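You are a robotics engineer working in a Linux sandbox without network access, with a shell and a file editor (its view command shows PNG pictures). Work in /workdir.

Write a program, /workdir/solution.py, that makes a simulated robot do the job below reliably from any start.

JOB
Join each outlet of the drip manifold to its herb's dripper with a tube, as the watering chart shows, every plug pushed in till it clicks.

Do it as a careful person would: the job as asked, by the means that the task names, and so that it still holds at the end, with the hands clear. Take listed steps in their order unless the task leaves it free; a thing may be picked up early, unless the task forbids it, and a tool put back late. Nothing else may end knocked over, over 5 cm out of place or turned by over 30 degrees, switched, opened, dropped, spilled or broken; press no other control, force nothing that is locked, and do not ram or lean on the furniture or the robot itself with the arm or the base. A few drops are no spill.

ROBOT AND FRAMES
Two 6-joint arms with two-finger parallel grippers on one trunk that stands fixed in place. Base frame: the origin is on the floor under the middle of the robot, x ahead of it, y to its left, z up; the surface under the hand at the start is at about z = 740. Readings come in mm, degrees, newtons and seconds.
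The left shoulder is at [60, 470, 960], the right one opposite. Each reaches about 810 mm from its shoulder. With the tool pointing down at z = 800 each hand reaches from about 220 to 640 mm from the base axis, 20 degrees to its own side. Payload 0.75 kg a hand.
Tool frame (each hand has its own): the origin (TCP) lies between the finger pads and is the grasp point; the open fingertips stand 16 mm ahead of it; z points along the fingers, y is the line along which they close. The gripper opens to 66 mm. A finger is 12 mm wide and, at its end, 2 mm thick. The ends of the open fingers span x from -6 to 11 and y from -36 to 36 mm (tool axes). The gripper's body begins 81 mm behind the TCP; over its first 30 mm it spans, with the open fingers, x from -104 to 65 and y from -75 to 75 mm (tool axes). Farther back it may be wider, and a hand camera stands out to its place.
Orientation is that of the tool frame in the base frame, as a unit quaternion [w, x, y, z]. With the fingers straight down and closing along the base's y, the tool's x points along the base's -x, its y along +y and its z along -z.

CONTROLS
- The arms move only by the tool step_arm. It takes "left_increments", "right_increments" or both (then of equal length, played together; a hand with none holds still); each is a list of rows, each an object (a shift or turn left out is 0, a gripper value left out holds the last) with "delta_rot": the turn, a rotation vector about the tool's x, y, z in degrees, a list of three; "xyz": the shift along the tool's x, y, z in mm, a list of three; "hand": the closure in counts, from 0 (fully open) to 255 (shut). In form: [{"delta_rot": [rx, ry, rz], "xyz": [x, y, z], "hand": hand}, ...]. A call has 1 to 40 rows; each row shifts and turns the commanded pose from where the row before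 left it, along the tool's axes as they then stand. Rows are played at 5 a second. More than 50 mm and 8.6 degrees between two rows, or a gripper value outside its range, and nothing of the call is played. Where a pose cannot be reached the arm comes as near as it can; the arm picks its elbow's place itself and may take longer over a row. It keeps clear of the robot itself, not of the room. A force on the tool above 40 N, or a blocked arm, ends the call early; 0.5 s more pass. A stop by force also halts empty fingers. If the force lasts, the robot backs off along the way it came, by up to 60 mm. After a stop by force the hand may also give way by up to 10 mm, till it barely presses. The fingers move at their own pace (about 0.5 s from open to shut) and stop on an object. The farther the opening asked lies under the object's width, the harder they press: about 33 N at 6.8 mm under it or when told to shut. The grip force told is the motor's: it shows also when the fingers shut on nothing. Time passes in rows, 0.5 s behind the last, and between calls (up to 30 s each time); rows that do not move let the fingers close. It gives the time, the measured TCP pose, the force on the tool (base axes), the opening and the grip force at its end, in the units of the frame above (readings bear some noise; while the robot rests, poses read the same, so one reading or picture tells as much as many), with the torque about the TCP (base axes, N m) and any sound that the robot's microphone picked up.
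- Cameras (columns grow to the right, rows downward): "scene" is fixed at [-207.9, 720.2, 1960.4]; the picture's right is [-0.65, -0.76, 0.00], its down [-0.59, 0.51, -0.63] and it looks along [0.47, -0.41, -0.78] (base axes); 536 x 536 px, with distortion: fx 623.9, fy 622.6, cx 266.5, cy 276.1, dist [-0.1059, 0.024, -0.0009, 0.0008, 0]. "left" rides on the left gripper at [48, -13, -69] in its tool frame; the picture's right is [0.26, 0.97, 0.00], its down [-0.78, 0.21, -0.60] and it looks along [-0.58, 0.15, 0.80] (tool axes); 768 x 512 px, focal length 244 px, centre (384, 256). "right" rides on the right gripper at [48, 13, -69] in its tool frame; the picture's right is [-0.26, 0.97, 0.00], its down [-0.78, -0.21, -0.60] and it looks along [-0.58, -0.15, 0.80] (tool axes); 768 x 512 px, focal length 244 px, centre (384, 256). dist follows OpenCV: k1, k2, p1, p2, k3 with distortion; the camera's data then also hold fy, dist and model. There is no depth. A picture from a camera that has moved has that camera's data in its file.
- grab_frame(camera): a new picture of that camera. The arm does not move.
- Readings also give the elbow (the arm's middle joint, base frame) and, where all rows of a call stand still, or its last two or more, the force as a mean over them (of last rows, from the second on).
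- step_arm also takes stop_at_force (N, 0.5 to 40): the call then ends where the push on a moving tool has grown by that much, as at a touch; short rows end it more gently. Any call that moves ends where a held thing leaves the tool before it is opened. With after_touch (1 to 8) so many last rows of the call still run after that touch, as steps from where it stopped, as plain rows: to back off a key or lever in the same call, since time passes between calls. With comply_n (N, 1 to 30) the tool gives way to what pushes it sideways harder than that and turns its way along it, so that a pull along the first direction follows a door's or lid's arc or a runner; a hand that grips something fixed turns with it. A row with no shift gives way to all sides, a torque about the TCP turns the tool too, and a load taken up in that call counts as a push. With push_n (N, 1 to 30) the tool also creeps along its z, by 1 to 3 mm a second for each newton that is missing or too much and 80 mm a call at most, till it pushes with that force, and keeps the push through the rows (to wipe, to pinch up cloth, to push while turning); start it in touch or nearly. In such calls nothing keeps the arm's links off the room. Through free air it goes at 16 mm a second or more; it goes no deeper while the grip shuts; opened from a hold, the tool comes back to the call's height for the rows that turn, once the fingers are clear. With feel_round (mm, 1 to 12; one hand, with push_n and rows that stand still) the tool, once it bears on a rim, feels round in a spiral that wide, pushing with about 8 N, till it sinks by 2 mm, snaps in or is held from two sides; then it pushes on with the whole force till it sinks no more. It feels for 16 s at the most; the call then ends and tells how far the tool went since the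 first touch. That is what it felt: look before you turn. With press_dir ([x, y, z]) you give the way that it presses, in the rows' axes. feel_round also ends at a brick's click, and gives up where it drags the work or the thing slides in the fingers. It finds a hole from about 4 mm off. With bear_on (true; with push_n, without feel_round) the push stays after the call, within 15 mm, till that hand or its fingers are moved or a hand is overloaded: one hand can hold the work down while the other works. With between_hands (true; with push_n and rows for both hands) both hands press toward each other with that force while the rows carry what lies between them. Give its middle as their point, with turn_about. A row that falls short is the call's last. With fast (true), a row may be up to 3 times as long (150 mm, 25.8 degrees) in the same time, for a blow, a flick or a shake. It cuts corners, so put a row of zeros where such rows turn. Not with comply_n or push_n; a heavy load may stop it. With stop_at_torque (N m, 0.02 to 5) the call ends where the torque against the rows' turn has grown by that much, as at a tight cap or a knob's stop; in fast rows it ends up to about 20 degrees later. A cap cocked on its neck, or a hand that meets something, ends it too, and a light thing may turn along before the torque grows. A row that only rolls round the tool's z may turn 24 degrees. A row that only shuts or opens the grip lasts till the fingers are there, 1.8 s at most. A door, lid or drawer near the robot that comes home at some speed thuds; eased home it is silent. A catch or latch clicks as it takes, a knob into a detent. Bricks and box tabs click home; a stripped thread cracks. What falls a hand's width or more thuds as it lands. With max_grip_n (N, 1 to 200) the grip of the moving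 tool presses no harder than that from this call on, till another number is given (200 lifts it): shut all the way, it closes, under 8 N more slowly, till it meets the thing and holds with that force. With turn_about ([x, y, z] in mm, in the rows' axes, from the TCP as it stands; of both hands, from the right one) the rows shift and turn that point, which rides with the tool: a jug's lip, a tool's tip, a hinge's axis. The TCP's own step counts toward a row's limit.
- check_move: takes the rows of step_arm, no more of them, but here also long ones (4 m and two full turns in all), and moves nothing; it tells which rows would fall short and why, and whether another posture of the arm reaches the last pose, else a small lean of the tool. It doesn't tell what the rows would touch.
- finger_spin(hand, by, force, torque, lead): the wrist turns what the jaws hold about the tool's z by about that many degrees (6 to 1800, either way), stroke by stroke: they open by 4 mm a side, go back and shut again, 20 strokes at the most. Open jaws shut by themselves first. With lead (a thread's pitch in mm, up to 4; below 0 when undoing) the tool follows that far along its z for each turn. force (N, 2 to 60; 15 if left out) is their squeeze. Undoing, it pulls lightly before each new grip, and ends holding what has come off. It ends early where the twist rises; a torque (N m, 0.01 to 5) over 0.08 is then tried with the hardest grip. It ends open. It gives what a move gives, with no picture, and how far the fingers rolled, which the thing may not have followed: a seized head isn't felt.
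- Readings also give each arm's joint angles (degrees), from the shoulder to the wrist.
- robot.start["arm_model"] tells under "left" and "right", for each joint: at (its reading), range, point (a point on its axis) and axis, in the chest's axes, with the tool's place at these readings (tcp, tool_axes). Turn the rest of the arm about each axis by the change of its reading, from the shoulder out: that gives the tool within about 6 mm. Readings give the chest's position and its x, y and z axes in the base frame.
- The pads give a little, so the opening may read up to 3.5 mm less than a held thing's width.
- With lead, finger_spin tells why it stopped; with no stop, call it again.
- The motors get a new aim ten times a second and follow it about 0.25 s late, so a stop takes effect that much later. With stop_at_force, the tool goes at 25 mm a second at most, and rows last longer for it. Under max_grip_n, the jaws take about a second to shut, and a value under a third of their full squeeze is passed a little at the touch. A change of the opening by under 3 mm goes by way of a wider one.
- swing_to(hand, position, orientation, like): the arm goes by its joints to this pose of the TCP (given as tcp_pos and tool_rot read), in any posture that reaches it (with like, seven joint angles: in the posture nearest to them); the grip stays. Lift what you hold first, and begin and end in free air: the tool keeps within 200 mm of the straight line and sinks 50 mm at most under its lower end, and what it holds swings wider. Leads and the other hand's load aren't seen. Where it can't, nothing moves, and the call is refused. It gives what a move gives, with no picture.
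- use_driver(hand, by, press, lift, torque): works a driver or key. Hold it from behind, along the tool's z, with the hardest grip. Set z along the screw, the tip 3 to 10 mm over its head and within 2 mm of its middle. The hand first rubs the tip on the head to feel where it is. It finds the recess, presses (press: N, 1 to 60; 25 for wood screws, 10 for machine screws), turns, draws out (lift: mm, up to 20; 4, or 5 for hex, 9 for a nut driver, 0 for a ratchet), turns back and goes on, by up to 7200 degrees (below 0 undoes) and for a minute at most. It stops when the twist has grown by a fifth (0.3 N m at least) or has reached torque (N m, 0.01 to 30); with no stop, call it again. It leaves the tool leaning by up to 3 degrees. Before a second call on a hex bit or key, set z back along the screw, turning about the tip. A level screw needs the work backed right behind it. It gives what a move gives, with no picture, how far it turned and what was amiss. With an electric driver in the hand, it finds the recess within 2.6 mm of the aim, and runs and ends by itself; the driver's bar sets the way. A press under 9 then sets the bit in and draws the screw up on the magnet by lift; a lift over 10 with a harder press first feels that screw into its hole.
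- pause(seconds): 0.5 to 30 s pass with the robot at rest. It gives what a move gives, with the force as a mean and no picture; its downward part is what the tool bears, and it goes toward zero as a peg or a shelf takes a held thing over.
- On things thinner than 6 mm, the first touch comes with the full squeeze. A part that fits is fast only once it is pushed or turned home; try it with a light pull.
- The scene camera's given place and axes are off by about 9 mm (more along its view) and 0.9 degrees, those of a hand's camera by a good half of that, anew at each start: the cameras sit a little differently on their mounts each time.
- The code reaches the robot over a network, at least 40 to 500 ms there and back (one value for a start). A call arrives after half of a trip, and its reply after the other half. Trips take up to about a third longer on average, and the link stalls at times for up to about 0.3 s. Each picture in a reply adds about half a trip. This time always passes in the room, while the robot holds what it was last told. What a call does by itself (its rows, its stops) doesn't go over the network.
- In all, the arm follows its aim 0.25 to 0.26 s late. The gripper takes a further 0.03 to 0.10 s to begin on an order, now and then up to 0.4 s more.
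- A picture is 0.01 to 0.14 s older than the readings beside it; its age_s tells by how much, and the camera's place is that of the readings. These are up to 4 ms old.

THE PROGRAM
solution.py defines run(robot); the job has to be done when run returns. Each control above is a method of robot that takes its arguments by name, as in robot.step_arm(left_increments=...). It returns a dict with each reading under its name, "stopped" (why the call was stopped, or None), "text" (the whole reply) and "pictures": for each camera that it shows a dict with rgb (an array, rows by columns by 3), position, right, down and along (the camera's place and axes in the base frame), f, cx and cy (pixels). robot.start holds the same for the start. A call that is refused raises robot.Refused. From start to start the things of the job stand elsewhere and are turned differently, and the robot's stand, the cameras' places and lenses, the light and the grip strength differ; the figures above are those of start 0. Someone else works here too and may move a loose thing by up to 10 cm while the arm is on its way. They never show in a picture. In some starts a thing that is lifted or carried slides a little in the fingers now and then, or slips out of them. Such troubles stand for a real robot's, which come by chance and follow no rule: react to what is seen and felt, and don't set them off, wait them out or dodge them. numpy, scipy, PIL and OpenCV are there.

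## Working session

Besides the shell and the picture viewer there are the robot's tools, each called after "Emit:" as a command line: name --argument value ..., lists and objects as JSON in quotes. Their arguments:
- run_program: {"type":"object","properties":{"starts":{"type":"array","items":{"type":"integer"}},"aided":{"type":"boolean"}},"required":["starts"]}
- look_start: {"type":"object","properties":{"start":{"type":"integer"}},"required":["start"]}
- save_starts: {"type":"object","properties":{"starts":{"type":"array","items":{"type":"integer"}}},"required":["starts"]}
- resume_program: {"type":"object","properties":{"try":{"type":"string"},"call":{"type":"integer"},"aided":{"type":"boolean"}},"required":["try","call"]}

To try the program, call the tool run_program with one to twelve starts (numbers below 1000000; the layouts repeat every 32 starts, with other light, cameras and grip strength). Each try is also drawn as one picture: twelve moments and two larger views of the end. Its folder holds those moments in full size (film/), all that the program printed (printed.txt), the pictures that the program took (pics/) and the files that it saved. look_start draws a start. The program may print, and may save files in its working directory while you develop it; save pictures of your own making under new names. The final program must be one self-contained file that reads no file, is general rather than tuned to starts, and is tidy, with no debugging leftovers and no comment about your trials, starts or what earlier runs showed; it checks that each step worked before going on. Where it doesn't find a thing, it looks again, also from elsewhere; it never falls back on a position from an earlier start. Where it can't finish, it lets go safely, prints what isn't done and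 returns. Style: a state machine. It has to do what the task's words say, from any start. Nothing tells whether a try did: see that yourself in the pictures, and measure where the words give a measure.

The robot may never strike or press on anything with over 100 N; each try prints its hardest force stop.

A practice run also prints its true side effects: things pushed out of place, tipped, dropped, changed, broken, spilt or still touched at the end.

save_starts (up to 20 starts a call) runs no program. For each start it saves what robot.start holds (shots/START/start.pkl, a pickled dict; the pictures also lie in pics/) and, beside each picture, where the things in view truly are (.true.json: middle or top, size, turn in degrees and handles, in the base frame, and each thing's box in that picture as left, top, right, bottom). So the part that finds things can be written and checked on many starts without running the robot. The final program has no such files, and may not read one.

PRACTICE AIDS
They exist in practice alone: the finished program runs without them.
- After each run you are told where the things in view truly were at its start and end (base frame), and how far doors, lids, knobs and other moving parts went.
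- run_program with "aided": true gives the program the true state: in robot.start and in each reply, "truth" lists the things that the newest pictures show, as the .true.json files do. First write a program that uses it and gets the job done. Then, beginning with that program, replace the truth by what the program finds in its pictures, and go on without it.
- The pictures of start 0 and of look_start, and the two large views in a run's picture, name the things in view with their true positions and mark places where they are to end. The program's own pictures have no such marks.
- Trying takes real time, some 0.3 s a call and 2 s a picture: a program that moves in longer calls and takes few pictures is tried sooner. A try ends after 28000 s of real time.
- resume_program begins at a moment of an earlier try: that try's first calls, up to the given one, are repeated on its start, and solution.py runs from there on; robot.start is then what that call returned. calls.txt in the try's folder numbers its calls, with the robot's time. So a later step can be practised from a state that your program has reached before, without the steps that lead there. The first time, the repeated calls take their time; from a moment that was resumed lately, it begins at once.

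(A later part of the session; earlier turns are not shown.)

```bash
cd /workdir/dev/src; cat e_plugs.py g_tubes.py
```

```text
# ------------------------------------------------------------------------------------- plugs

PLUG_RADIUS, PLUG_LENGTH = 7.0, 24.0
STEM_LENGTH, BOOT_LENGTH, TUBE_RADIUS = 10.0, 8.0, 3.0
GRIP_POINT = np.array([PAD_MIDDLE, 0, 4.0])


@dataclass
class Plug:
    """The middle of a plug's orange body, and the direction from its tube to its stem."""
    middle: np.ndarray
    axis: np.ndarray
    quality: float = 1.0

    def along(self, distance):
        return self.middle + distance * self.axis

    @property
    def pitch(self):
        """Of a plug in the tool frame: the pitch of the fingers at which it stands upright."""
        return float(np.degrees(np.arctan2(self.axis[0], self.axis[2])))

    def seen_from(self, position, axes):
        return Plug(axes.T @ (self.middle - position), axes.T @ self.axis, self.quality)

    def carried_by(self, position, axes):
        return Plug(position + axes @ self.middle, axes @ self.axis, self.quality)


def vividness(rgb):
    """How pure an orange this is. Glare makes the plugs paler, and overexposure yellower."""
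    level = rgb[..., 0]
    chroma = level - rgb[..., 2]
    hue = (rgb[..., 1] - rgb[..., 2]) / np.maximum(chroma, 1)
    return (np.minimum(chroma / (np.minimum(level, 180) + 12), 0.8) * ramp(level, 18, 34)
            * ramp(hue, 0.26, 0.36) * ramp(hue - 0.5 * ramp(level, 235, 252), 0.72, 0.62))


def orange(rgb):
    return ramp(vividness(rgb), 0.3, 0.48)


def darkness(image):
    """How much darker than their surroundings the narrow things in a flattened picture are."""
    grey = cv2.GaussianBlur(image.mean(2), (0, 0), 1)
    return 1 - grey / (cv2.morphologyEx(grey, cv2.MORPH_CLOSE, np.ones((21, 21))) + 1)


def orange_spots(picture, least, floors=(0.39,)):
    """The pixels of each patch that is more vivid than one of the floors."""
    image, spots = vividness(cv2.GaussianBlur(picture.rgb, (0, 0), 0.8)), []
    for floor in floors:
        mask = (image > floor).astype(np.uint8)
        for operation in (cv2.MORPH_CLOSE, cv2.MORPH_OPEN):
            mask = cv2.morphologyEx(mask, operation, np.ones((3, 3), np.uint8))
        _, labels, stats, _ = cv2.connectedComponentsWithStats(mask, connectivity=4)
        spots += [np.argwhere(labels[y:y + h, x:x + w] == i)[:, ::-1] + [x, y]
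                  for i, (x, y, w, h, area) in enumerate(stats) if i and area >= least]
    return spots


def body_outline(plug, picture):
    """Pixels along the outline of the plug's orange: side, stem end, side, tube end.

    An end face that is seen at a low angle shines grey, and is left out.
    """
    sight = picture.position - plug.middle
    height = sight @ plug.axis
    toward = sight - height * plug.axis
    grazing = np.arccos(min(PLUG_RADIUS / norm(toward), 0.9))
    toward = unit(toward)
    aside = np.cross(plug.axis, toward)
    half, line, arc = PLUG_LENGTH / 2, np.linspace(-0.85, 0.85, 9), np.linspace(-0.8, 0.8, 9)

    def rim(end):
        faces_camera = height * end > half + 0.3 * norm(sight)
        return np.pi - arc * (np.pi - grazing) if faces_camera else arc * grazing

    angles = np.r_[np.full(9, -grazing), rim(1), np.full(9, grazing), rim(-1)[::-1]]
    heights = half * np.r_[line, np.ones(9), -line, -np.ones(9)]
    return picture.project(plug.middle + heights[:, None] * plug.axis + PLUG_RADIUS
                           * (np.cos(angles)[:, None] * toward + np.sin(angles)[:, None] * aside))


def body_edges(plug, picture, window, blocked):
    """Where the orange ends, across each pixel of the outline: edges, normals and weights."""
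    outline = body_outline(plug, picture)
    normals = unit(np.gradient(outline.reshape(4, 9, 2), axis=1).reshape(-1, 2)[:, ::-1] * [1, -1])
    normals *= np.sign(((outline - outline.mean(0)) * normals).sum(1))[:, None]
    steps = np.arange(-window - 3, window + 3.01, 0.5)
    colours = sample(picture.rgb, outline[:, None] + steps[:, None] * normals[:, None])
    likeness = ramp(vividness(colours), 0.15, 0.65)
    places = np.arange(6, len(steps) - 6)
    drop = sum(likeness[:, places - k] - likeness[:, places + k] for k in (1, 2, 4, 6)) / 4
    change = np.linalg.norm(colours[:, places + 1] - colours[:, places - 1], axis=2)
    best = (drop * (change + 10) * (1 - 0.2 * np.abs(steps[places]) / window)).argmax(1)
    each = np.arange(len(outline))
    near = colours[each[:, None], places[best][:, None] + np.arange(-5, 6)]
    contrast = near[:, 0] - near[:, -1]
    inside = ((near - near[:, -1:]) * contrast[:, None]).sum(2) / ((contrast ** 2).sum(1) + 1)[:, None]
    offset = steps[places[best]] + 0.5 * (np.clip(inside, 0, 1).sum(1) - 5.5)
    edges = outline + offset[:, None] * normals
    return edges, normals, ramp(drop[each, best], 0.15, 0.4) * picture.shows(edges, blocked, 1)


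def fit_plug(guess, pictures, stiffness, windows=(6, 3, 2), blocked=(1, -1)):
    """The pose of the plug that best explains its outline in the pictures.

    stiffness(plug) gives further residuals for what is known beforehand; blocked names the
    fingers that can hide the plug. The quality is the share of the outline that was found.
    """
    first = unit(np.cross(guess.axis, np.eye(3)[np.abs(guess.axis).argmin()]))
    leans = np.radians([first, np.cross(guess.axis, first)])

    def posed(values):
        return Plug(guess.middle + values[:3], unit(guess.axis + values[3:] @ leans))

    values = np.zeros(5)
    for window in windows:
        found = [body_edges(posed(values), picture, window, blocked) for picture in pictures]

        def residuals(trial):
            plug = posed(trial)
            return np.concatenate([2 * weights * ((body_outline(plug, picture) - edges) * normals).sum(1)
                                   for picture, (edges, normals, weights) in zip(pictures, found)]
                                  + [stiffness(plug)])

        fit = least_squares(residuals, values, loss="soft_l1", max_nfev=15, xtol=1e-3, ftol=1e-3)
        values = fit.x
    weights = np.concatenate([weights for _, _, weights in found])
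    plug = posed(values)
    plug.quality = float(((weights > 0.5) & (np.abs(fit.fun[:len(weights)]) < 2.5)).mean())
    return plug


def lying_plugs(picture, around, reach):
    """Rough poses of the level plug bodies near a place; each may point either way."""
    half = int(reach) + 22
    origin = around - [half, half, 0]
    image, shown = picture.flatten(origin, [1, 0, 0], [0, 1, 0], 2 * half + 1, 2 * half + 1)
    colour = cv2.morphologyEx(orange(image) * shown.astype(np.float32), cv2.MORPH_CLOSE, np.ones((3, 3)))
    y, x = np.mgrid[-22:23, -22:23]
    azimuths, scores = np.arange(0, 180, 10), []
    for cos, sin, _ in map(heading, azimuths):
        along, aside = np.abs(x * cos + y * sin), np.abs(y * cos - x * sin)
        body, ends, sides = (part / part.sum() for part in ((along < 12) & (aside < 6.5),
                                                            (np.abs(along - 18) < 3) & (aside < 6),
                                                            (along < 12) & (np.abs(aside - 9.5) < 1.5)))
        scores.append(cv2.filter2D(colour, -1, body - 0.6 * ends - 0.5 * sides))
    score, best = np.max(scores, 0), np.argmax(scores, 0)
    peaks = np.argwhere((score > 0.45) & (score == cv2.dilate(score, np.ones((13, 13)))))
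    return [Plug(origin + [x, y, 0], heading(azimuths[best[y, x]]), score[y, x]) for y, x in peaks]


def tube_likeness(picture, plug):
    """How unbroken a dark line leaves the plug at its tube end."""
    aside = unit(np.cross(plug.middle - picture.position, plug.axis))
    image, _ = picture.flatten(plug.middle - 25 * aside, -plug.axis, aside, 60, 51)
    along = np.arange(16.0, 44.0)
    lines = [np.c_[along, 25 + shift + slope * (along - 12) + bend * (along - 12) ** 2]
             for shift in (-1, 0, 1) for slope in (-0.15, 0, 0.15) for bend in np.linspace(-0.008, 0.008, 7)]
    dark = sample(darkness(image), np.array(lines))
    return (dark.mean(1) + dark[:, :7].mean(1) + np.percentile(dark, 10, axis=1)).max() / 3


def plugs_on_table(picture, around=None, reach=np.inf):
    """The plugs that lie on the table; if a place is given, those within reach of it."""
    height = TABLE_Z + PLUG_RADIUS
    guesses, plugs = [], []
    for pixels in orange_spots(picture, 15):
        points = picture.at_height(pixels, height)
        middle, size = points.mean(0), np.ptp(points, axis=0).max()
        if (size < 80 and norm(middle - picture.position) < 480
                and (around is None or norm(middle - around) < reach + size / 2)):
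            guesses += lying_plugs(picture, middle, size / 2)
    for guess in sorted(guesses, key=lambda guess: -guess.quality):
        if all(norm(guess.middle - plug.middle) > 12 for plug in plugs):
            body = fit_plug(guess, [picture], lambda plug: [2 * (plug.middle[2] - height),
                                                            80 * plug.axis[2]], (4, 3, 2))
            behind, ahead = (tube_likeness(picture, Plug(body.middle, way * body.axis)) for way in (1, -1))
            if body.quality > 0.45 and max(behind, ahead) > 0.25:
                sureness = ramp(abs(behind - ahead), -0.05, 0.15)
                plugs.append(Plug(body.middle, body.axis * (1 if behind > ahead else -1),
                                  body.quality * sureness))
    return plugs


def plugs_in_air(picture, expected, reach):
    """The plugs within reach of the expected one that point about as it does, the likeliest first."""
    plugs = []
    for pixels in orange_spots(picture, 60, (0.39, 0.6)):
        rays = picture.ray(pixels)
        sight = unit(rays.mean(0))
        solid_angle = ((rays @ picture.axes[:, 2]) ** 3).sum() / picture.focal ** 2
        endwise = sight @ expected.axis
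        sidewise = (1 - endwise ** 2) ** 0.5
        area = PLUG_RADIUS * (2 * PLUG_LENGTH * sidewise + np.pi * PLUG_RADIUS * abs(endwise))
        distance = (area / solid_angle) ** 0.5
        longest = np.linalg.eigh(np.cov(rays.T))[1][:, -1]
        axis = endwise * sight + sidewise * longest * np.sign(longest @ expected.axis)
        guess = Plug(picture.position + distance * sight,
                     axis if angle_between(axis, expected.axis) < 70 else expected.axis)
        if norm(guess.middle - expected.middle) < reach + 0.25 * distance:
            plug = fit_plug(guess, [picture], lambda plug: 6 * (plug.axis - expected.axis))
            if plug.quality > 0.55 and norm(plug.middle - expected.middle) < reach:
                plugs.append(plug)
    return sorted(plugs, key=lambda plug: norm(plug.middle - expected.middle) / reach - 3 * plug.quality)


def sight_plug(arm, expected, reach):
    """A view of the hanging plug: the place of the camera, and the plug as seen from there."""
    for _ in range(2):
        picture = arm.look()
        found = plugs_in_air(picture, expected, reach)
        if found:
            return picture.position, found[0]
        arm.rest(1)
    raise Setback("the hanging plug is not seen")


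def sight_still_plug(arm, expected, reach):
    """A view of the hanging plug once it has stopped swinging."""
    camera, plug = sight_plug(arm, expected, reach)
    for _ in range(8):
        arm.rest(0.5)
        before, (camera, plug) = plug, sight_plug(arm, expected, reach)
        if angle_between(plug.middle - camera, before.middle - camera) < 0.5:
            return camera, plug
    raise Setback("the hanging plug does not come to rest")


def merged(views):
    """One plug from several views; each tells far more across its line of sight than along it."""
    def blend(vectors, trust):
        sights = [unit(plug.middle - camera) for camera, plug in views]
        weights = [np.eye(3) - (1 - trust) * np.outer(sight, sight) for sight in sights]
        weights[-1] = 4 * weights[-1] - 3 * trust * np.outer(sights[-1], sights[-1])
        return np.linalg.solve(sum(weights), sum(map(np.matmul, weights, vectors)))

    return Plug(blend([plug.middle for _, plug in views], 0.02),
                unit(blend([plug.axis for _, plug in views], 0.15)))


def plug_in_hand(picture, expected):
    """The pose in the tool frame of the plug between the shut fingers; it may have slid or turned."""
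    pose = picture.tool_position, picture.tool_axes
    near_finger = (1 if picture.arm.mount[0][1] > 0 else -1,)

    def fitted(guess, windows, trust):
        def flat_between_pads(plug):
            own = plug.seen_from(*pose)
            return np.r_[5 * own.middle[1], 150 * own.axis[1], 60 * trust * (own.axis - guess.axis),
                         trust * (own.middle - guess.middle)]

        return fit_plug(guess.carried_by(*pose), [picture], flat_between_pads, windows,
                        near_finger).seen_from(*pose)

    plug = fitted(expected, (5, 3, 2), 0.25)
    if min(plug.quality, expected.quality) < 0.45:
        moved = max((fitted(Plug(GRIP_POINT + about_y(pivot) @ (expected.along(slide) - GRIP_POINT),
                                 about_y(pivot) @ expected.axis), (10, 5, 3, 2), 0.1)
                     for pivot in (0, 22, -22, 44, -44) for slide in (0, -7, 7)), key=lambda plug: plug.quality)
        plug = moved if moved.quality > plug.quality + 0.05 else plug
    if plug.quality < 0.35:
        raise Setback("the plug is not clearly seen between the fingers")
    if norm(plug.middle - expected.middle) < 2.5 and angle_between(plug.axis, expected.axis) < 6:
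        return Plug((plug.middle + expected.middle) / 2, unit(plug.axis + expected.axis), plug.quality)
    return plug


# ---------------------------------------------------------------------------- picking up tubes

TRACE_STEP, TRACE_START, TRACE_END = 4.0, 20.0, 124.0


@dataclass
class Pick:
    """A way to grip a tube: tail is the length of tube left between the fingers and the plug."""
    plug: Plug
    point: np.ndarray
    axes: np.ndarray
    opening: float
    tail: float
    cost: float

    def pose(self, gap):
        """The tool pose at which the fingertips are this far short of the tube's middle."""
        return self.point - self.axes @ [PAD_MIDDLE, 0, FINGER_TIP + gap], self.axes


class Obstacles:
    """The boxes that a hand has to keep clear of."""

    def __init__(self, rows, chart_stand):
        self.boxes = []
        for row in rows:
            axes = about_z(row.azimuth + 90)
            for ahead, behind, half_length, top in row.bulk:
                self.boxes.append((np.r_[row.middle, 0], axes, [-ahead, -half_length, TABLE_Z],
                                   [behind, half_length, top]))
        self.boxes.append((np.r_[chart_stand[:2], TABLE_Z], about_z(chart_stand[2]) @ about_y(CHART_LEAN),
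                           [0, -405, 0], [120, 20, 310]))

    def clearance(self, points):
        gaps = []
        for origin, axes, low, high in self.boxes:
            own = (points - origin) @ axes
            gaps.append(np.linalg.norm(own - np.clip(own, low, high), axis=1).min())
        return min(gaps)


def hand_points(opening):
    """Tool-frame points on the outside of the fingers, the gripper's body and the camera."""
    fingers = [[PAD_MIDDLE + edge * (5 + 0.25 * (FINGER_TIP - z)), side * (opening / 2 + thickness), z]
               for z, thickness in ((16, 2), (0, 7), (-20, 20), (-30, 30), (-40, 38), (-60, 45), (-81, 45))
               for edge in (-1, 0, 1) for side in (-1, 1)]
    body = [[x, y, z] for x in (-111, -55, 0, 65) for y in (-55, 0, 55) for z in (-90, -135)]
    camera = [[x, y, z] for x, z in ((35, -55), (68, -52), (78, -85)) for y in (-37, 0, 37)]
    return np.array(fingers + body + camera, float)


def trace_tube(picture, plug, normal):
    """Follows the tube from the plug, in the plane through it that has this normal.

    Gives points on the tube at even steps, its direction there, and the free room beside it.
    """
    frame = np.array([-plug.axis, unit(np.cross(normal, -plug.axis))])
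    centre = np.array([20, 120])
    origin = plug.middle - (PLUG_RADIUS - TUBE_RADIUS) * normal - centre @ frame
    image, shown = picture.flatten(origin, *frame, int(TRACE_END) + 45, 2 * centre[1])
    dark = darkness(image)
    ridge = np.where(shown, cv2.GaussianBlur(ramp(dark, 0.15, 0.75), (0, 0), 1.3), 0.2).astype(np.float32)
    stuff = np.maximum(ramp(dark, 0.35, 0.55), orange(image)) * shown.astype(np.float32)

    paths = (centre + np.c_[np.full(7, TRACE_START), np.arange(-3, 4)])[:, None]
    courses, scores = np.zeros(7), -0.02 * np.arange(-3, 4) ** 2
    bends = np.radians(np.arange(-12, 13, 3))
    for _ in range(int((TRACE_END - TRACE_START) / TRACE_STEP)):
        courses = (courses[:, None] + bends).ravel()
        paths = np.repeat(paths, len(bends), 0)
        ends = paths[:, -1] + TRACE_STEP * np.c_[np.cos(courses), np.sin(courses)]
        scores = (scores[:, None] - 5 * bends ** 2).ravel() + sample(ridge, ends)
        order = np.argsort(-scores)
        cells = np.round(np.c_[ends, 15 * courses])[order]
        kept = order[np.sort(np.unique(cells, axis=0, return_index=True)[1])[:120]]
        paths, courses, scores = np.concatenate([paths, ends[:, None]], 1)[kept], courses[kept], scores[kept]
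    path = paths[0]
    tangents = unit(np.gradient(cv2.blur(path, (1, 5), borderType=cv2.BORDER_REPLICATE), axis=0))
    offsets = np.arange(6.0, 24.0)
    beside = path[:, None, None] + (np.array([offsets, -offsets])[..., None]
                                    * (tangents[:, ::-1] * [1, -1])[:, None, None])
    crowded = (sample(stuff, beside) > 0.5).any(1)
    room = np.where(crowded.any(1), offsets[crowded.argmax(1)], offsets[-1])
    room[sample(ridge, path) < 0.4] = 0
    room = cv2.erode(room[:, None], np.ones((5, 1)))[:, 0]
    return origin + path @ frame, tangents @ frame, room


def plan_pick(arm, picture, plug, obstacles):
    """The best way for this arm to grip the tube a little behind the plug, or None."""
    points, tangents, room = trace_tube(picture, plug, UP)
    tails = TRACE_START + TRACE_STEP * np.arange(len(points))
    options = [(abs(tails[i] - 56) / 25 + abs(pitch) / 25 + abs(roll) / 8 + max(17 - room[i], 0) / 3,
                i, pitch, roll)
               for i in np.flatnonzero((tails >= 44) & (tails <= TRACE_END - 10) & (room >= 8))
               for pitch in (0, 12, 24, 36, -15) for roll in (0, -10, 10, -20, 20)]
    for cost, i, pitch, roll in sorted(options):
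        opening = np.clip(room[i] + 4, 13, 24 - 0.45 * abs(roll))
        axes = about_z(azimuth_of(tangents[i])) @ turn([roll, 0, 0]) @ pointing(0, pitch)
        pick = Pick(plug, points[i], axes, opening, tails[i], cost + 4 * (1 - plug.quality))
        position = pick.pose(-TUBE_RADIUS)[0]
        if (arm.reaches(position, axes) and arm.reaches(*pick.pose(90))
                and obstacles.clearance(position + hand_points(opening) @ axes.T) > 6):
            return pick
    return None
```

```bash
cd /workdir/runs; ls | tail -15; for d in 023_start*; do echo "== $d"; cat $d/printed.txt | cut -c1-150; done
```

```text
022_start3
022_start4
022_start5
023_start0
023_start1
023_start10
023_start11
023_start12
023_start2
023_start3
023_start5
023_start6
023_start7
023_start8
023_start9
== 023_start0
[226 t=369] TAKE: the fingers have not shut on the plug
[248 t=400] TAKE: the fingers have not shut on the plug
[268 t=430] TAKE: the fingers have not shut on the plug
[292 t=463] TAKE: the fingers have not shut on the plug
[293 t=466] LET_GO: a move was stopped: stopped in row 9 (left hand): the force on the tool passed its limit at 40 N (the readings are from after the 
[293 t=466] Not done: outlet 1 is not joined to its dripper.
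[293 t=466] Not done: outlet 2 is not joined to its dripper.
[293 t=466] Not done: outlet 4 is not joined to its dripper.
[293 t=466] Not done: outlet 5 is not joined to its dripper.
taken [2, 5] [3, 4, 5] calls 293 pics 94 t 466 real 1639
== 023_start1
[162 t=252] INSERT: the plug does not come to rest over the dripper
[187 t=296] INSERT: the plug does not come to rest over the outlet
[202 t=316] INSERT: the plug does not come to rest over the outlet
[244 t=380] TAKE: no hanging plug is found
[257 t=398] TAKE: no hanging plug is found
[270 t=417] TAKE: no hanging plug is found
[283 t=435] TAKE: no hanging plug is found
[298 t=464] FETCH: the tube is not where it was
[298 t=464] Not done: outlet 1 is not joined to its dripper.
[298 t=464] Not done: outlet 2 is not joined to its dripper.
[298 t=464] Not done: outlet 4 is not joined to its dripper.
[298 t=464] Not done: outlet 5 is not joined to its dripper.
taken [2, 5] [3, 4] calls 298 pics 83 t 464 real 1539
== 023_start10
[329] heard thud
[338 t=576] TAKE: no hanging plug is found
[350 t=598] TAKE: the hanging plug is not seen
[363 t=616] TAKE: no hanging plug is found
[375 t=637] TAKE: the hanging plug is not seen
[457 t=771] INSERT: the outlet is not where it was
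[457 t=771] Not done: outlet 2 is not joined to its dripper.
[457 t=771] Not done: outlet 4 is not joined to its dripper.
taken [0, 2, 4, 5] [1, 2, 3, 4, 5] calls 457 pics 132 t 771 real 2272
== 023_start11
[58 t=70] TAKE: the plug does not come between the fingers
[206 t=284] FETCH: the left arm has no way to [ 351. -125.  745.]
[239 t=331] TAKE: the hanging plug is not seen
[257 t=354] TAKE: the hanging plug is not seen
[277 t=381] INSERT: the plug does not get to its socket as it sits in the right hand
[292 t=404] TAKE: the hanging plug is not seen
[292 t=404] Not done: outlet 1 is not joined to its dripper.
[292 t=404] Not done: outlet 2 is not joined to its dripper.
[292 t=404] Not done: outlet 4 is not joined to its dripper.
[292 t=404] Not done: outlet 5 is not joined to its dripper.
taken [2, 5] [3, 4] calls 292 pics 93 t 404 real 1371
== 023_start12
[160 t=282] INSERT: the plug has not clicked
[163 t=286] CARRY: a move was stopped: stopped in row 4 (right hand): the force on the tool passed its limit at 40 N (the readings are from after the 
[165 t=289] CARRY: the right arm has no way to [388.  81. 892.]
[167 t=292] CARRY: the right arm has no way to [375.  79. 892.]
[198 t=352] TAKE: the hanging plug is not seen
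[198 t=352] Not done: outlet 1 is not joined to its dripper.
[198 t=352] Not done: outlet 2 is not joined to its dripper.
[198 t=352] Not done: outlet 3 is not joined to its dripper.
[198 t=352] Not done: outlet 4 is not joined to its dripper.
[198 t=352] Not done: outlet 5 is not joined to its dripper.
taken [5] [3, 4] calls 198 pics 58 t 352 real 1137
== 023_start2
[138 t=224] INSERT: the plug has not clicked
[360 t=569] TAKE: the plug does not come between the fingers
[374 t=588] TAKE: the hanging plug is not seen
[395 t=615] TAKE: the hanging plug is not seen
[407 t=634] TAKE: the hanging plug is not seen
[494 t=776] FETCH: the fingers have not shut on one tube
[499 t=784] FETCH: the right arm has no way to [ 305.   15. 1040.]
[514 t=802] FETCH: the fingers have not shut on one tube
[530 t=824] FETCH: the fingers have not shut on one tube
[546 t=845] FETCH: the fingers have not shut on one tube
[546 t=845] Not done: outlet 2 is not joined to its dripper.
taken [0, 2, 3, 4, 5] [1, 2, 3, 4, 5] calls 546 pics 151 t 845 real 2445
== 023_start3
[96 t=128] INSERT: the plug does not come to rest over the outlet
[147 t=199] INSERT: the dripper is not where it was
[156 t=221] INSERT: the plug has not clicked
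[336 t=487] INSERT: the plug has not clicked
[356 t=521] FETCH: the right arm has no way to [ 380. -250. 1000.]
[360 t=525] FETCH: the right arm has no way to [ 305.   15. 1040.]
[451 t=663] FETCH: the fingers have not shut on one tube
[456 t=670] FETCH: the right arm has no way to [ 305.   15. 1040.]
[548 t=795] unseen [('dripper', 5), ('dripper', 0)]
taken [0, 1, 2, 3, 4, 5] [0, 1, 2, 3, 4, 5] calls 548 pics 145 t 795 real 2312
== 023_start5
[66 t=84] INSERT: the plug has not clicked
[112 t=148] INSERT: the plug has not clicked
[201 t=288] INSERT: the plug has not clicked
[284 t=406] INSERT: the plug has not clicked
[442 t=632] FETCH: the tube is not where it was
[447 t=639] FETCH: the right arm has no way to [ 305.   15. 1040.]
[462 t=654] FETCH: the tube is not where it was
[478 t=673] FETCH: the tube is not where it was
[494 t=692] FETCH: the tube is not where it was
[494 t=692] Not done: outlet 2 is not joined to its dripper.
taken [0, 2, 3, 4, 5] [1, 2, 3, 4, 5] calls 494 pics 137 t 692 real 2094
== 023_start6
[78 t=101] TAKE: no hanging plug is found
[129 t=180] INSERT: the plug has not clicked
[181 t=262] INSERT: the plug is not clearly seen between the fingers
[184 t=265] INSERT: the plug does not get to its socket as it sits in the right hand
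[205 t=294] INSERT: the plug does not get to its socket as it sits in the right hand
[247 t=348] TAKE: the hanging plug is not seen
[260 t=366] TAKE: no hanging plug is found
[260 t=366] Not done: outlet 1 is not joined to its dripper.
[260 t=366] Not done: outlet 2 is not joined to its dripper.
[260 t=366] Not done: outlet 3 is not joined to its dripper.
[260 t=366] Not done: outlet 4 is not joined to its dripper.
[260 t=366] Not done: outlet 5 is not joined to its dripper.
taken [5] [3, 4] calls 260 pics 85 t 366 real 1433
== 023_start7
[96 t=144] INSERT: the plug does not come to rest over the outlet
[111 t=163] INSERT: the plug does not come to rest over the outlet
[126 t=182] INSERT: the plug does not come to rest over the outlet
[130 t=187] INSERT: the outlet is not where it was
[157 t=232] TAKE: the hanging plug is not seen
[157 t=232] Not done: outlet 1 is not joined to its dripper.
[157 t=232] Not done: outlet 2 is not joined to its dripper.
[157 t=232] Not done: outlet 3 is not joined to its dripper.
[157 t=232] Not done: outlet 4 is not joined to its dripper.
[157 t=232] Not done: outlet 5 is not joined to its dripper.
[157 t=232] Not done: outlet 6 is not joined to its dripper.
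taken [] [3] calls 157 pics 44 t 232 real 778
== 023_start8
[249 t=358] INSERT: the plug does not come to rest over the outlet
[318 t=460] TAKE: the fingers have not shut on the plug
[336 t=489] TAKE: the fingers have not shut on the plug
[354 t=517] TAKE: the fingers have not shut on the plug
[372 t=546] TAKE: the fingers have not shut on the plug
[372 t=546] LET_GO: the right arm has no way to [335. 177. 805.]
[372 t=546] Not done: outlet 1 is not joined to its dripper.
[372 t=546] Not done: outlet 2 is not joined to its dripper.
[372 t=546] Not done: outlet 4 is not joined to its dripper.
taken [2, 4, 5] [2, 3, 4, 5] calls 372 pics 109 t 546 real 1890
== 023_start9
[27 t=43] SURVEY: the outlets and drippers are not all in sight
[57 t=90] SURVEY: the outlets and drippers are not all in sight
[87 t=137] SURVEY: the outlets and drippers are not all in sight
[150 t=239] TAKE: the hanging plug is not seen
[172 t=270] TAKE: the plug does not come between the fingers
[188 t=297] TAKE: the hanging plug is not seen
[254 t=411] INSERT: the plug does not come to rest over the outlet
[422 t=702] INSERT: the plug does not come to rest over the outlet
[437 t=724] INSERT: the plug does not come to rest over the outlet
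[453 t=753] INSERT: the plug has not clicked
[455 t=756] CARRY: the right arm has no way to [398.  34. 889.]
[499 t=840] INSERT: the plug has not clicked
[499 t=840] Not done: outlet 1 is not joined to its dripper.
[499 t=840] Not done: outlet 2 is not joined to its dripper.
[499 t=840] Not done: outlet 4 is not joined to its dripper.
[499 t=840] Not done: outlet 5 is not joined to its dripper.
taken [2, 5] [3, 4, 5] calls 499 pics 155 t 840 real 2201
```

```bash
cd /workdir/dev; cat off.py ed.py m4.py lg.py tk.py; ls; ls ../runs/023_start3 ../runs/023_start3/film
```

```text
# offline harness
import pickle,glob,os,sys,time,numpy as np
np.set_printoptions(precision=2,suppress=True,linewidth=200)
for f in sorted(glob.glob('/workdir/dev/src/[a-y]_*.py')): exec(compile(open(f).read(),f,'exec'))
class Fake:
    def __init__(s,start): s.start=start
    def grab_frame(s,camera): return {'pictures':{camera:s.pic}}
def survey(s,run='018'):
    rb=Fake(pickle.load(open(f'/workdir/shots/{s}/start.pkl','rb'))); A={k:Arm(rb,k) for k in('left','right')}; P=[]
    first={k:Picture(A[k],rb.start['pictures'][k]) for k in A}
    for d in pickle.load(open(f'/workdir/runs/{run}_start{s}/d.pkl','rb')):
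        a=A[d['side']]; a.take_readings(d['reading']); rb.pic=d['pic']; p=a.look(); p.truth=d['truth']; P.append(p)
    calibrate_mount(A['left'],[first['left'],P[0],P[1]]); calibrate_mount(A['right'],[first['right'],P[6],P[7]])
    for k,ii in (('left',(0,1)),('right',(6,7))):
        calibrate_colours(A[k],[P[i] for i in ii])
        for i,p in enumerate(P):
            if p.arm is A[k] and i not in ii: p.rgb*=A[k].colour_gains
    for p in P: p.place()
    return A,P
def show(ims,n,sc=1,name='m'):
    ims=[np.clip(i,0,255).astype(np.uint8) for i in ims]; ims=[cv2.cvtColor(i,cv2.COLOR_GRAY2BGR) if i.ndim==2 else i[...,::-1] for i in ims]
    h=max(i.shape[0] for i in ims); w=max(i.shape[1] for i in ims); ims=[cv2.copyMakeBorder(np.ascontiguousarray(i),0,h-i.shape[0]+2,0,w-i.shape[1]+2,0) for i in ims]
    while len(ims)%n: ims.append(ims[0]*0)
    m=np.vstack([np.hstack(ims[i:i+n]) for i in range(0,len(ims),n)])
    cv2.imwrite(f'/workdir/dev/{name}.png',cv2.resize(m,None,fx=sc,fy=sc,interpolation=cv2.INTER_AREA if sc<1 else cv2.INTER_CUBIC))
def calibrated(s,run='018',idx=(9,2,3,5,8,10,0,1,6,7)):
    A,P=survey(s,run); arms=list(A.values()); V=[P[i] for i in idx]
    O=outlet_row(); Dr=dripper_row()
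    m=calibrate_joints(arms,[O,Dr],V)
    for p in P: p.place()
    return A,P,O,Dr,m
def cached(s):
    f=f'/workdir/dev/cal{s}.pkl'
    if not os.path.exists(f):
        A,P,O,Dr,m=calibrated(s)
        pickle.dump(({k:(a.offsets,a.tool_shift) for k,a in A.items()},(O.middle,O.azimuth,Dr.middle,Dr.azimuth)),open(f,'wb'))
    A,P=survey(s); c,r=pickle.load(open(f,'rb'))
    for k in A: A[k].offsets,A[k].tool_shift=c[k]
    for p in P: p.place()
    O=outlet_row(); Dr=dripper_row(); O.middle,O.azimuth,Dr.middle,Dr.azimuth=r
    return A,P,O,Dr
GOOD=(0,2,3,4,5,6,7,10,11)
class Run:
    """pictures of a dev run, with the calibration of its end"""
    def __init__(s,name):
        s.dir=glob.glob(f'/workdir/runs/{name}')[0]; s.log,s.states=pickle.load(open(s.dir+'/log.pkl','rb'))
        s.files=[f for f in sorted(glob.glob(s.dir+'/pics/*.png'),key=lambda f:int(f.split('/')[-1].split('_')[0])) if '/000_' not in f]
        s.files=s.files[len(s.files)-len(s.log):]
        s.job=Job(Fake(pickle.load(open('/workdir/shots/0/start.pkl','rb')))); s.at(10**6)
    def at(s,call):
        d=s.states[max(k for k in s.states if k<=call)][1]; j=s.job
        for k,v in d['job'].items():
            if isinstance(v,tuple) and v and isinstance(v[0],str): v=Plug(**v[1]) if v[0]=='Plug' else State[v[1]]
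            setattr(j,k,v)
        for a in (j.left,j.right): a.__dict__.update({k:Plug(**v[1]) if isinstance(v,tuple) and isinstance(v[0],str) else v for k,v in d['arms'][a.side].items()})
        for r,v in zip((j.outlets,j.drippers),d['rows']): r.middle,r.azimuth,r.taken=v
        if d['holder']: j.holder,j.inserter=(j.left,j.right) if d['holder']=='left' else (j.right,j.left)
        return j
    def pic(s,i):
        d=s.log[i]; a=getattr(s.job,d['side']); a.joints,a.opening=d['joints'],d['opening']
        p=Picture(a,dict(rgb=cv2.imread(s.files[i])[...,::-1],f=d['focal'],cx=d['centre'][0],cy=d['centre'][1]))
        p.call=d['call']; p.truth=[t for t in d['truth'] or [] if t['name']=='tube plug']; return p
def draw(p,plug,sc=4,h=55):
    o=body_outline(plug,p); c=np.round(o.mean(0)).astype(int); c=np.clip(c,h,p.size-h)
    im=cv2.resize(p.rgb[c[1]-h:c[1]+h,c[0]-h:c[0]+h],None,fx=sc,fy=sc,interpolation=cv2.INTER_CUBIC)
    for q in (o-c+h+.5)*sc-.5: cv2.circle(im,tuple(np.round(q).astype(int).tolist()),1,(0,255,255),-1)
    return im[::-1,::-1]
def sub(f,a,b):
    f='/workdir/dev/src/'+f; s=open(f).read(); assert s.count(a)==1,(f,a,s.count(a)); open(f,'w').write(s.replace(a,b))
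def cut(f,a,b,new):
    """replace from the start of a up to the start of b (None: the end)"""
    f='/workdir/dev/src/'+f; s=open(f).read(); assert s.count(a)==1,(f,a,s.count(a)); i=s.index(a); j=len(s) if b is None else s.index(b,i+1); open(f,'w').write(s[:i]+new+s[j:])
import cv2,sys,numpy as np,glob
# m4.py ncols scale run:ordinal ...
n=int(sys.argv[1]); sc=float(sys.argv[2]); ims=[]
for a in sys.argv[3:]:
    if ':' in a: run,a=a.split(':')
    d=glob.glob(f'/workdir/runs/{run.replace("_","_start")}')[0]
    fs=[f for f in sorted(glob.glob(f'{d}/pics/*.png'),key=lambda f:int(f.split('/')[-1].split('_')[0])) if '/000_' not in f]
    im=cv2.imread(fs[int(a)])[::-1,::-1]
    im=cv2.resize(im,None,fx=sc,fy=sc,interpolation=cv2.INTER_AREA if sc<1 else cv2.INTER_CUBIC)
    cv2.putText(im,f'{run}:{a}',(5,20),0,0.6,(0,255,255),2); ims.append(im)
while len(ims)%n: ims.append(ims[0]*0)
cv2.imwrite('/workdir/dev/m.png',np.vstack([np.hstack(ims[i:i+n]) for i in range(0,len(ims),n)]))
import sys,re,glob
# lg.py run_start from to
L=open(glob.glob('/workdir/runs/'+sys.argv[1].replace('_','_start'))[0]+'/out.txt').read().split('\n')
rs=[(int(a),int(b)) for a,b in zip(sys.argv[2::2],sys.argv[3::2])]; c=0
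for l in L:
    m=re.match(r'(\d+) ',l)
    if m: c=int(m[1])
    if any(a<=c<=b for a,b in rs) and not re.match(r'\d+ t=\d+$',l):
        l=re.sub(r'stopped in row \d+ \(\w+ hand\): ','STOP ',l); l=re.sub(r'; the commanded pose.*','',l); l=re.sub(r'the \w+ tool went since the first touch','went',l); l=re.sub(r' +',' ',l).replace('[ ','[').replace('it sank and bears again, or is held from two sides','sank')
        print(l[:190])
import sys,re,glob
# compact TAKE log: tk.py run_start from to
L=open(glob.glob('/workdir/runs/'+sys.argv[1].replace('_','_start'))[0]+'/out.txt').read().split('\n')
a,b=map(int,sys.argv[2:4]); c=0; out=''
for l in L:
    m=re.match(r'(\d+) ',l)
    if m: c=int(m[1])
    if a<=c<=b:
        l=re.sub(r' +',' ',l).replace('[ ','[').replace(' ]',']')
        if 'PIC' in l: out+='\n'+l.replace(', ',' ')
        elif 'plugs_in_air' in l: out+=' ->'+re.sub(r'\.\d*(?=[ \]])','',l.split('air')[1].split(';')[0].split('exp')[0])
        elif 'plug_in_hand' in l: out+=' ->'+l.split('exp')[0][13:]
        elif l.startswith('=='): out+=' |'+l.split()[1]
        elif l.startswith('!!'): out+=' '+l
        elif re.match(r'\d+ t=\d+ [lr]',l) and len(sys.argv)>4: out+=' {'+re.sub(r'F=\[.*?\] ','',l.split(' ',2)[2])[:50]+'}'
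print(out)
air.pkl
air.py
ba0.py
ba1.py
cal0.pkl
cal10.pkl
cal11.pkl
cal2.pkl
cal3.pkl
cal4.pkl
cal5.pkl
cal6.pkl
cal7.pkl
e.py
e1.py
ed.py
err.py
fing.pkl
grips.pkl
grips.py
inhand.pkl
lg.py
lib0.py
m.png
m1.png
m2.py
m3.py
m4.py
mk.sh
mkair.py
mont.py
mont2.py
off.py
pushes.py
src
src_022
t1.py
t2.py
t3.py
tk.py
views0.pkl
views1.pkl
../runs/023_start3:
calls.txt
film
film.png
log.pkl
out.txt
pics
printed.txt
solution.py

../runs/023_start3/film:
00_0s.png
01_27s.png
02_66s.png
03_95s.png
04_122s.png
05_185s.png
06_245s.png
07_344s.png
08_424s.png
09_523s.png
10_727s.png
11_795s.png
```

```bash
cd /workdir/runs; ls | tr '\n' ' '; for d in $(ls | grep -E '^0(1[5-9]|2[01])'); do echo $d $(ls $d | tr '\n' ' '); done | head -40; head -c 1500 023_start7/calls.txt
```

```text
002_start1 004_start0 005_start0 006_start0 007_start0 008_start0 009_start0 010_start0 011_start0 012_start0 013_start0 014_start0 015_start0 015_start1 015_start2 016_start0 017_start0 018_start0 018_start1 018_start10 018_start11 018_start2 018_start3 018_start4 018_start5 018_start6 018_start7 018_start8 018_start9 019_start0 019_start3 020_start0 020_start3 021_start0 021_start3 022_start0 022_start3 022_start4 022_start5 023_start0 023_start1 023_start10 023_start11 023_start12 023_start2 023_start3 023_start5 023_start6 023_start7 023_start8 023_start9 015_start0 calls.txt d.pkl film film.png out.txt pics printed.txt solution.py
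015_start1 calls.txt d.pkl film film.png out.txt pics printed.txt solution.py
015_start2 calls.txt d.pkl film film.png out.txt pics printed.txt solution.py
016_start0 calls.txt film film.png log.pkl out.txt pics printed.txt solution.py
017_start0 calls.txt film film.png log.pkl out.txt pics printed.txt solution.py
018_start0 calls.txt d.pkl film film.png out.txt pics printed.txt solution.py
018_start1 calls.txt d.pkl film film.png out.txt pics printed.txt solution.py
018_start10 calls.txt d.pkl film film.png out.txt pics printed.txt solution.py
018_start11 calls.txt d.pkl film film.png out.txt pics printed.txt solution.py
018_start2 calls.txt d.pkl film film.png out.txt pics printed.txt solution.py
018_start3 calls.txt d.pkl film film.png out.txt pics printed.txt solution.py
018_start4 calls.txt d.pkl film film.png out.txt pics printed.txt solution.py
018_start5 calls.txt d.pkl film film.png out.txt pics printed.txt solution.py
018_start6 calls.txt d.pkl film film.png out.txt pics printed.txt solution.py
018_start7 calls.txt d.pkl film film.png out.txt pics printed.txt solution.py
018_start8 calls.txt d.pkl film film.png out.txt pics printed.txt solution.py
018_start9 calls.txt d.pkl film film.png out.txt pics printed.txt solution.py
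019_start0 film film.png log.pkl out.txt pics printed.txt solution.py
019_start3 film film.png log.pkl out.txt pics printed.txt solution.py
020_start0 calls.txt film film.png log.pkl out.txt pics printed.txt solution.py
020_start3 calls.txt film film.png log.pkl out.txt pics printed.txt solution.py
021_start0 calls.txt film film.png log.pkl out.txt pics printed.txt solution.py
021_start3 calls.txt film film.png log.pkl out.txt pics printed.txt solution.py
1 0.8 s step_arm
2 2.6 s step_arm
3 2.9 s grab_frame
4 3.2 s grab_frame
5 4.7 s step_arm
6 4.9 s grab_frame
7 5.3 s grab_frame
8 8.4 s step_arm
9 8.6 s grab_frame
10 11.1 s step_arm
11 11.3 s grab_frame
12 13.0 s step_arm
13 13.2 s grab_frame
14 15.1 s step_arm
15 15.3 s grab_frame
16 17.0 s step_arm
17 17.3 s grab_frame
18 20.8 s step_arm
19 23.6 s step_arm
20 23.9 s grab_frame
21 27.2 s step_arm
22 27.4 s grab_frame
23 29.3 s step_arm
24 29.5 s grab_frame
25 31.8 s step_arm
26 32.0 s grab_frame
27 35.7 s step_arm
28 41.7 s step_arm
29 43.0 s step_arm
30 43.3 s grab_frame
31 45.6 s step_arm
32 45.8 s grab_frame
33 47.3 s step_arm
34 47.5 s grab_frame
35 49.0 s step_arm
36 49.9 s step_arm
37 52.1 s step_arm
38 53.2 s step_arm
39 57.2 s step_arm
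40 61.6 s step_arm
41 62.5 s step_arm
42 66.3 s step_arm
43 66.5 s grab_frame
44 68.3 s step_arm
45 68.6 s grab_frame
46 70.0 s pause
47 70.2 s grab_frame
48 72.3 s step_arm
49 72.6 s grab_frame
50 73.9 s step_arm
51 75.0 s step_arm
52 75.3 s grab_frame
53 76.8 s step_arm
54 77.1 s grab_frame
55 81.8 s step_arm
56 82.0 s grab_frame
57 83.7 s step_arm
58 83.9 s grab_frame
59 86.0 s step_arm
60 87.0 s step_arm
61 94.2 s step_arm
62 95.4 s step_arm
63 97.1 s step_arm
64 98.3 s step_arm
65 101.8 s step_arm
66 103.0 s step_arm
67 105.1 s step_arm
68 105.3 s grab_frame
69 107.3 s step_arm
70 107.5 s grab_frame
71 109.0 s pause
72 109.2 s grab_frame
73 111.5 s step_arm
74 111.8 s grab_frame
75 113.1 s step_arm
76 114.3 s step_arm
77 114.5 s g
```

```bash
cd /workdir/dev; python lg.py 023_7 66 132; cat pushes.py; python pushes.py 023 | tail -30
```

```text
66 t=103 r1 [452 -62 886] F=[2 2 -3] w=65.6
67 t=105 r7 [368 -117 964] F=[0 0 -2] w=65.6
68 PIC 24 right (317, 1, 906, 30)
 plugs_in_air [317. 9.9 904. ] [-46 -2 -89] q=0.81; [319. 2.6 907.3] [-42 -8 -90] q=0.78 exp [343.9 9.8 915. ] [0 0 -100] q=1.00
69 t=107 r5 [327 -42 916] F=[-4 -3 1] w=65.6
70 PIC 25 right (317, 1, 906, 30)
 plugs_in_air [319.5 3.2 906.5] [-48 12 -87] q=0.86; [319.5 3.1 906.5] [-48 12 -87] q=0.86 exp [317. 9.9 904. ] [-31 -1 -95] q=1.00
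72 PIC 26 right (317, 1, 905, 30)
 plugs_in_air [319.2 3.5 906.1] [-48 11 -87] q=0.83; [319.2 3.4 906.2] [-48 12 -87] q=0.83 exp [317. 9.9 904. ] [-31 -1 -95] q=1.00
 merged [319.2 3.5 906.1] [-48 11 -87] q=1.00
73 t=112 r7 [318 -22 914] F=[0 0 2] w=65.6
 merged [319.2 3.5 906.1] [-48 11 -87] q=1.00
74 PIC 27 right (316, 1, 905, 30)
 plugs_in_air [320.9 2.2 903.9] [-43 28 -86] q=0.83; [320.7 0.9 904.5] [-48 16 -86] q=0.81 exp [319.2 3.5 906.1] [-48 11 -87] q=1.00
 merged [319.6 -2.1 905.5] [-47 20 -86] q=1.00
75 t=113 r1 [318 -20 915] F=[0 1 2] w=43.6
 merged [319.6 -2.1 905.5] [-47 20 -86] q=1.00
76 t=114 r2 [326 -2 916] F=[-2 -2 1] w=43.6
 merged [319.6 -2.1 905.5] [-47 20 -86] q=1.00
77 PIC 28 right (316, 1, 904, 30)
 plugs_in_air [320.3 0.9 903.9] [-44 26 -86] q=0.78; [320.3 1.1 903.8] [-43 27 -86] q=0.78 exp [319.6 -2.1 905.5] [-47 20 -86] q=1.00
 merged [319.4 -2.2 905.3] [-47 19 -86] q=1.00
 merged [319.4 -2.2 905.3] [-47 19 -86] q=1.00
78 t=116 r1 [323 -2 916] F=[0 1 1] w=43.6
 merged [319.4 -2.2 905.3] [-47 19 -86] q=1.00
79 PIC 29 right (316, 1, 904, 30)
 plugs_in_air [319.9 -0.7 904.2] [-43 29 -85] q=0.78; [320. 0.2 903.9] [-42 30 -86] q=0.75 exp [319.4 -2.2 905.3] [-47 19 -86] q=1.00
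 merged [319.4 -2.4 905.2] [-47 21 -86] q=1.00
80 t=117 r1 [323 -2 914] F=[1 1 1] w=12.7
81 PIC 30 right (316, 1, 904, 32)
 plug_in_hand [7. -0.2 6.3] pitch 49 q=0.75 exp [7.3 -0. 6.3] pitch 49 q=1.00
82 t=119 l1 [342 4 956] F=[1 1 0] w=35.9
83 t=124 l19 [337 357 1025] F=[-3 0 -2] w=36.2
== CARRY call 83 outlet 5 real 388
84 t=129 r24 [378 -13 888] F=[-2 -4 0] w=12.5
== INSERT call 84 outlet 5 real 407
85 PIC 31 right (379, -14, 877, 8)
 plug_in_hand [6.9 -0.3 7.1] pitch 46 q=0.72 exp [7. -0.2 6.3] pitch 49 q=0.75
 follow_manifold [400.8 68.5] -84.6 [5.9 4.4]
 socket_top [408.5 -17.2 789. ] moved [-0.3 -1.1 0. ]
86 t=131 r4 [391 -12 839] F=[1 0 2] w=12.5
87 PIC 32 right
 plug_in_hand [6.8 -0.4 7.8] pitch 46 q=0.78 exp [6.9 -0.3 7.1] pitch 46 q=0.72
 socket_top [408.5 -17.2 789. ] moved [-0. 0.1 -0. ]
88 t=133 r6 [404 -7 827] F=[-1 -2 2] w=12.5
89 t=134 r1 [404 -7 826] F=[-1 -2 2] w=12.5
90 t=135 r2 [390 -14 835] F=[2 5 0] w=12.5
91 t=137 r6 [404 -9 830] F=[-2 -3 3] w=12.5
92 t=138 r1 [404 -8 828] F=[-1 0 1] w=12.5
93 t=140 r2 [391 -13 837] F=[3 6 0] w=12.5
94 t=142 r6 [403 -10 828] F=[-1 -4 1] w=12.5
95 t=143 r1 [404 -8 829] F=[0 1 1] w=12.5
96 t=144 r2 [390 -14 836] F=[2 5 0] w=12.5
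!! INSERT: the plug does not come to rest over the outlet
== RECOVER call 96 outlet 5 real 471
98 t=146 l1 [338 357 1027] F=[-1 0 0] w=36.2
== CARRY call 98 outlet 5 real 477
99 t=148 r3 [363 -13 889] F=[0 0 0] w=12.5
== INSERT call 99 outlet 5 real 483
100 PIC 33 right (361, -15, 879, 17)
 plug_in_hand [6.8 -0.5 8.1] pitch 46 q=0.56 exp [6.8 -0.4 7.8] pitch 46 q=0.78
 follow_manifold [400.8 68.5] -84.6 [7.1 4.4]
 socket_top [408.7 -17.2 789. ] moved [-0.1 -1.1 0. ]
101 t=150 r6 [391 -12 843] F=[1 1 1] w=12.5
102 PIC 34 right
 plug_in_hand [6.7 -0.5 8.3] pitch 45 q=0.81 exp [6.8 -0.5 8.1] pitch 46 q=0.56
 socket_top [408.6 -17.3 788.9] moved [-0.2 -0.1 -0.1]
103 t=152 r6 [402 -8 828] F=[-2 -4 2] w=12.5
104 t=153 r1 [403 -8 829] F=[0 0 2] w=12.5
105 t=155 r2 [390 -12 836] F=[3 4 0] w=12.5
106 t=157 r6 [404 -10 829] F=[-2 -3 2] w=12.5
107 t=158 r1 [404 -9 829] F=[-1 -2 1] w=12.5
108 t=159 r2 [390 -13 837] F=[3 6 0] w=12.5
109 t=161 r6 [403 -9 831] F=[-2 -4 2] w=12.5
110 t=162 r1 [403 -8 830] F=[0 -2 1] w=12.5
111 t=163 r2 [390 -13 837] F=[2 4 0] w=12.5
!! INSERT: the plug does not come to rest over the outlet
== RECOVER call 111 outlet 5 real 547
113 t=166 l1 [339 356 1027] F=[1 0 0] w=36.2
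== CARRY call 113 outlet 5 real 555
114 t=167 r5 [350 -14 889] F=[0 1 -1] w=12.5
== INSERT call 114 outlet 5 real 561
115 PIC 35 right (346, -17, 879, 26)
 plug_in_hand [6.9 -0.4 7.5] pitch 44 q=0.72 exp [6.7 -0.5 8.3] pitch 45 q=0.81
 follow_manifold [400.8 68.5] -84.6 [8.3 4.1]
 socket_top [408.8 -17.1 789. ] moved [-0.1 -1. 0. ]
116 t=170 r6 [391 -12 843] F=[0 1 1] w=12.5
117 PIC 36 right
 plug_in_hand [6.9 -0.5 7.9] pitch 45 q=0.67 exp [6.9 -0.4 7.5] pitch 44 q=0.72
 socket_top [408.6 -17.1 788.9] moved [-0.2 -0.1 -0.1]
118 t=172 r6 [404 -8 829] F=[-2 -4 2] w=12.5
119 t=173 r1 [405 -8 828] F=[-2 -2 0] w=12.5
120 t=174 r2 [391 -13 836] F=[2 4 -1] w=12.5
121 t=176 r6 [404 -8 829] F=[-2 -4 2] w=12.5
122 t=177 r1 [404 -7 829] F=[0 0 2] w=12.5
123 t=178 r2 [391 -13 837] F=[2 5 0] w=12.5
124 t=180 r6 [405 -9 830] F=[-2 -4 1] w=12.5
125 t=181 r1 [406 -8 830] F=[0 1 1] w=12.5
126 t=182 r2 [390 -12 837] F=[2 5 0] w=12.5
!! INSERT: the plug does not come to rest over the outlet
== RECOVER call 126 outlet 5 real 632
128 t=185 l1 [339 356 1027] F=[-1 1 0] w=36.2
== CARRY call 128 outlet 5 real 637
129 t=187 r6 [336 -15 889] F=[-1 -1 0] w=12.5
== INSERT call 129 outlet 5 real 645
130 PIC 37 right (331, -18, 881, 36)
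 plug_in_hand [7.4 0. 5.2] pitch 47 q=0.58 exp [6.9 -0.5 7.9] pitch 45 q=0.67
 follow_manifold [400.8 68.5] -84.6 [5.5 4.2]
!! INSERT: the outlet is not where it was
== LET_GO call 130 outlet 5 real 648
131 t=189 r6 [331 -15 809] F=[-1 1 2] w=12.5
132 t=191 r1 [330 -16 807] F=[-1 -1 1] w=35.5
import re,glob,sys,numpy as np
np.set_printoptions(precision=1,suppress=True)
G={}
for f in sorted(glob.glob(f'/workdir/runs/{sys.argv[1]}_start*/out.txt')):
    prev=''
    for l in open(f):
        if 'PUSH' in l:
            w=l.split(); v=[np.fromstring(x,sep=' ') for x in re.findall(r'\[(.*?)\]',l)]
            if w[3]=='snap': G.setdefault(w[1]+w[2],[]).append(np.r_[v[0],v[1],v[2],int(w[-3])])
            else: print(f.split('/')[-2][9:],prev.split()[0],re.sub(' +',' ',l.strip()[5:]),re.sub(' +',' ',prev.split('touch:')[-1][:20]),'sank' if 'sank' in prev else prev.strip()[-50:])
        prev=l
for k,v in sorted(G.items()): print(k,len(v),'mean',np.mean(v,0),'sd',np.std(v,0))
12 159 r o ---- before [0.6 1.3 2.5] after [ 7.6 -0.1 -11.2] [ 6.8 -0.7 11.6] 54 az 9  [4.5, 0.1, -7.9] st sank
2 137 r d ---- before [ 0.5 -0.6 4.3] after [-0.1 0. -8.8] [ 6.4 -0.3 7.3] 51 az 60  [-2.5, -1.9, -6.6]
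 ool went since the first touch: [-2.5, -1.9, -6.6]
3 155 r d ---- before [0.3 0.2 3.7] after [-0.3 -1.5 -8.5] [ 5.8 -0.2 9.6] 49 az 60  [-2.1, -4.0, -7.8]  sank
3 335 l o ---- before [ 1.3 -0.9 6.5] after [ 5.9 0.6 -6.7] [ 4. 0.4 10.5] 51 az -3  [3.5, 1.5, -5.6] st sank
5 65 r d ---- before [-1.2 -1.5 5.1] after [ 4.1 0.3 -6.4] [ 5.4 -0.2 10.5] 48 az 59  [-0.7, 2.5, -5.9] s sank
5 111 r o ---- before [ 2. 0.3 11.3] after [12.2 2.9 -9.8] [ 6. -0.7 8.8] 55 az 2  [6.6, 0.0, -9.4] st sank
5 200 l o ---- before [ 1.3 -1.1 5.8] after [-12.5 -6.3 -19.5] [4.8 0.1 9.9] 46 az 0  [-15.2, -4.0, -17.8 sank
5 283 r o ---- before [ 1. 2.1 11.1] after [10.1 1.1 -8.6] [ 8.2 -0.1 7.9] 48 az 22  [7.1, 0.7, -9.1] st sank
6 128 r o ---- before [1.4 2.2 9.2] after [ 3. 0.1 -6.6] [ 6.5 -0.2 6.5] 49 az 5  [0.1, -2.5, -6.0] s sank
9 452 r o ---- before [ 2.7 0.2 10.3] after [ 11.2 -1.2 -10.9] [ 8.9 -0.5 8.8] 49 az -8  [7.0, -2.6, -8.4] s sank
9 498 l o ---- before [ 1. -0.8 6. ] after [ 5.8 0.2 -6.4] [ 7.4 -0.1 7.3] 48 az -9  [3.7, 1.5, -5.2] st sank
ld 10 mean [  0.1  -0.4   4.1   2.5   0.  -10.7   4.7   0.6   8.2  49.5] sd [0.6 0.4 1.5 1.8 0.8 1.1 1.  1.2 2.3 1.1]
lo 10 mean [  1.5   0.    6.    3.6   0.8 -10.7   5.8   0.6   9.1  55.3] sd [0.8 0.9 1.4 1.2 0.6 0.8 1.7 0.2 1.4 7.5]
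rd 30 mean [  0.    0.6   4.2   1.5  -0.1 -10.4   4.9  -0.2   8.7  48.6] sd [0.7 0.9 2.5 1.2 0.9 0.9 1.9 0.1 2.3 4.6]
ro 23 mean [  1.    0.7   7.6   2.8   0.2 -10.6   7.   -0.3   8.   48.3] sd [0.8 1.1 2.9 1.7 0.5 1.1 1.6 0.2 1.4 4.3]
```

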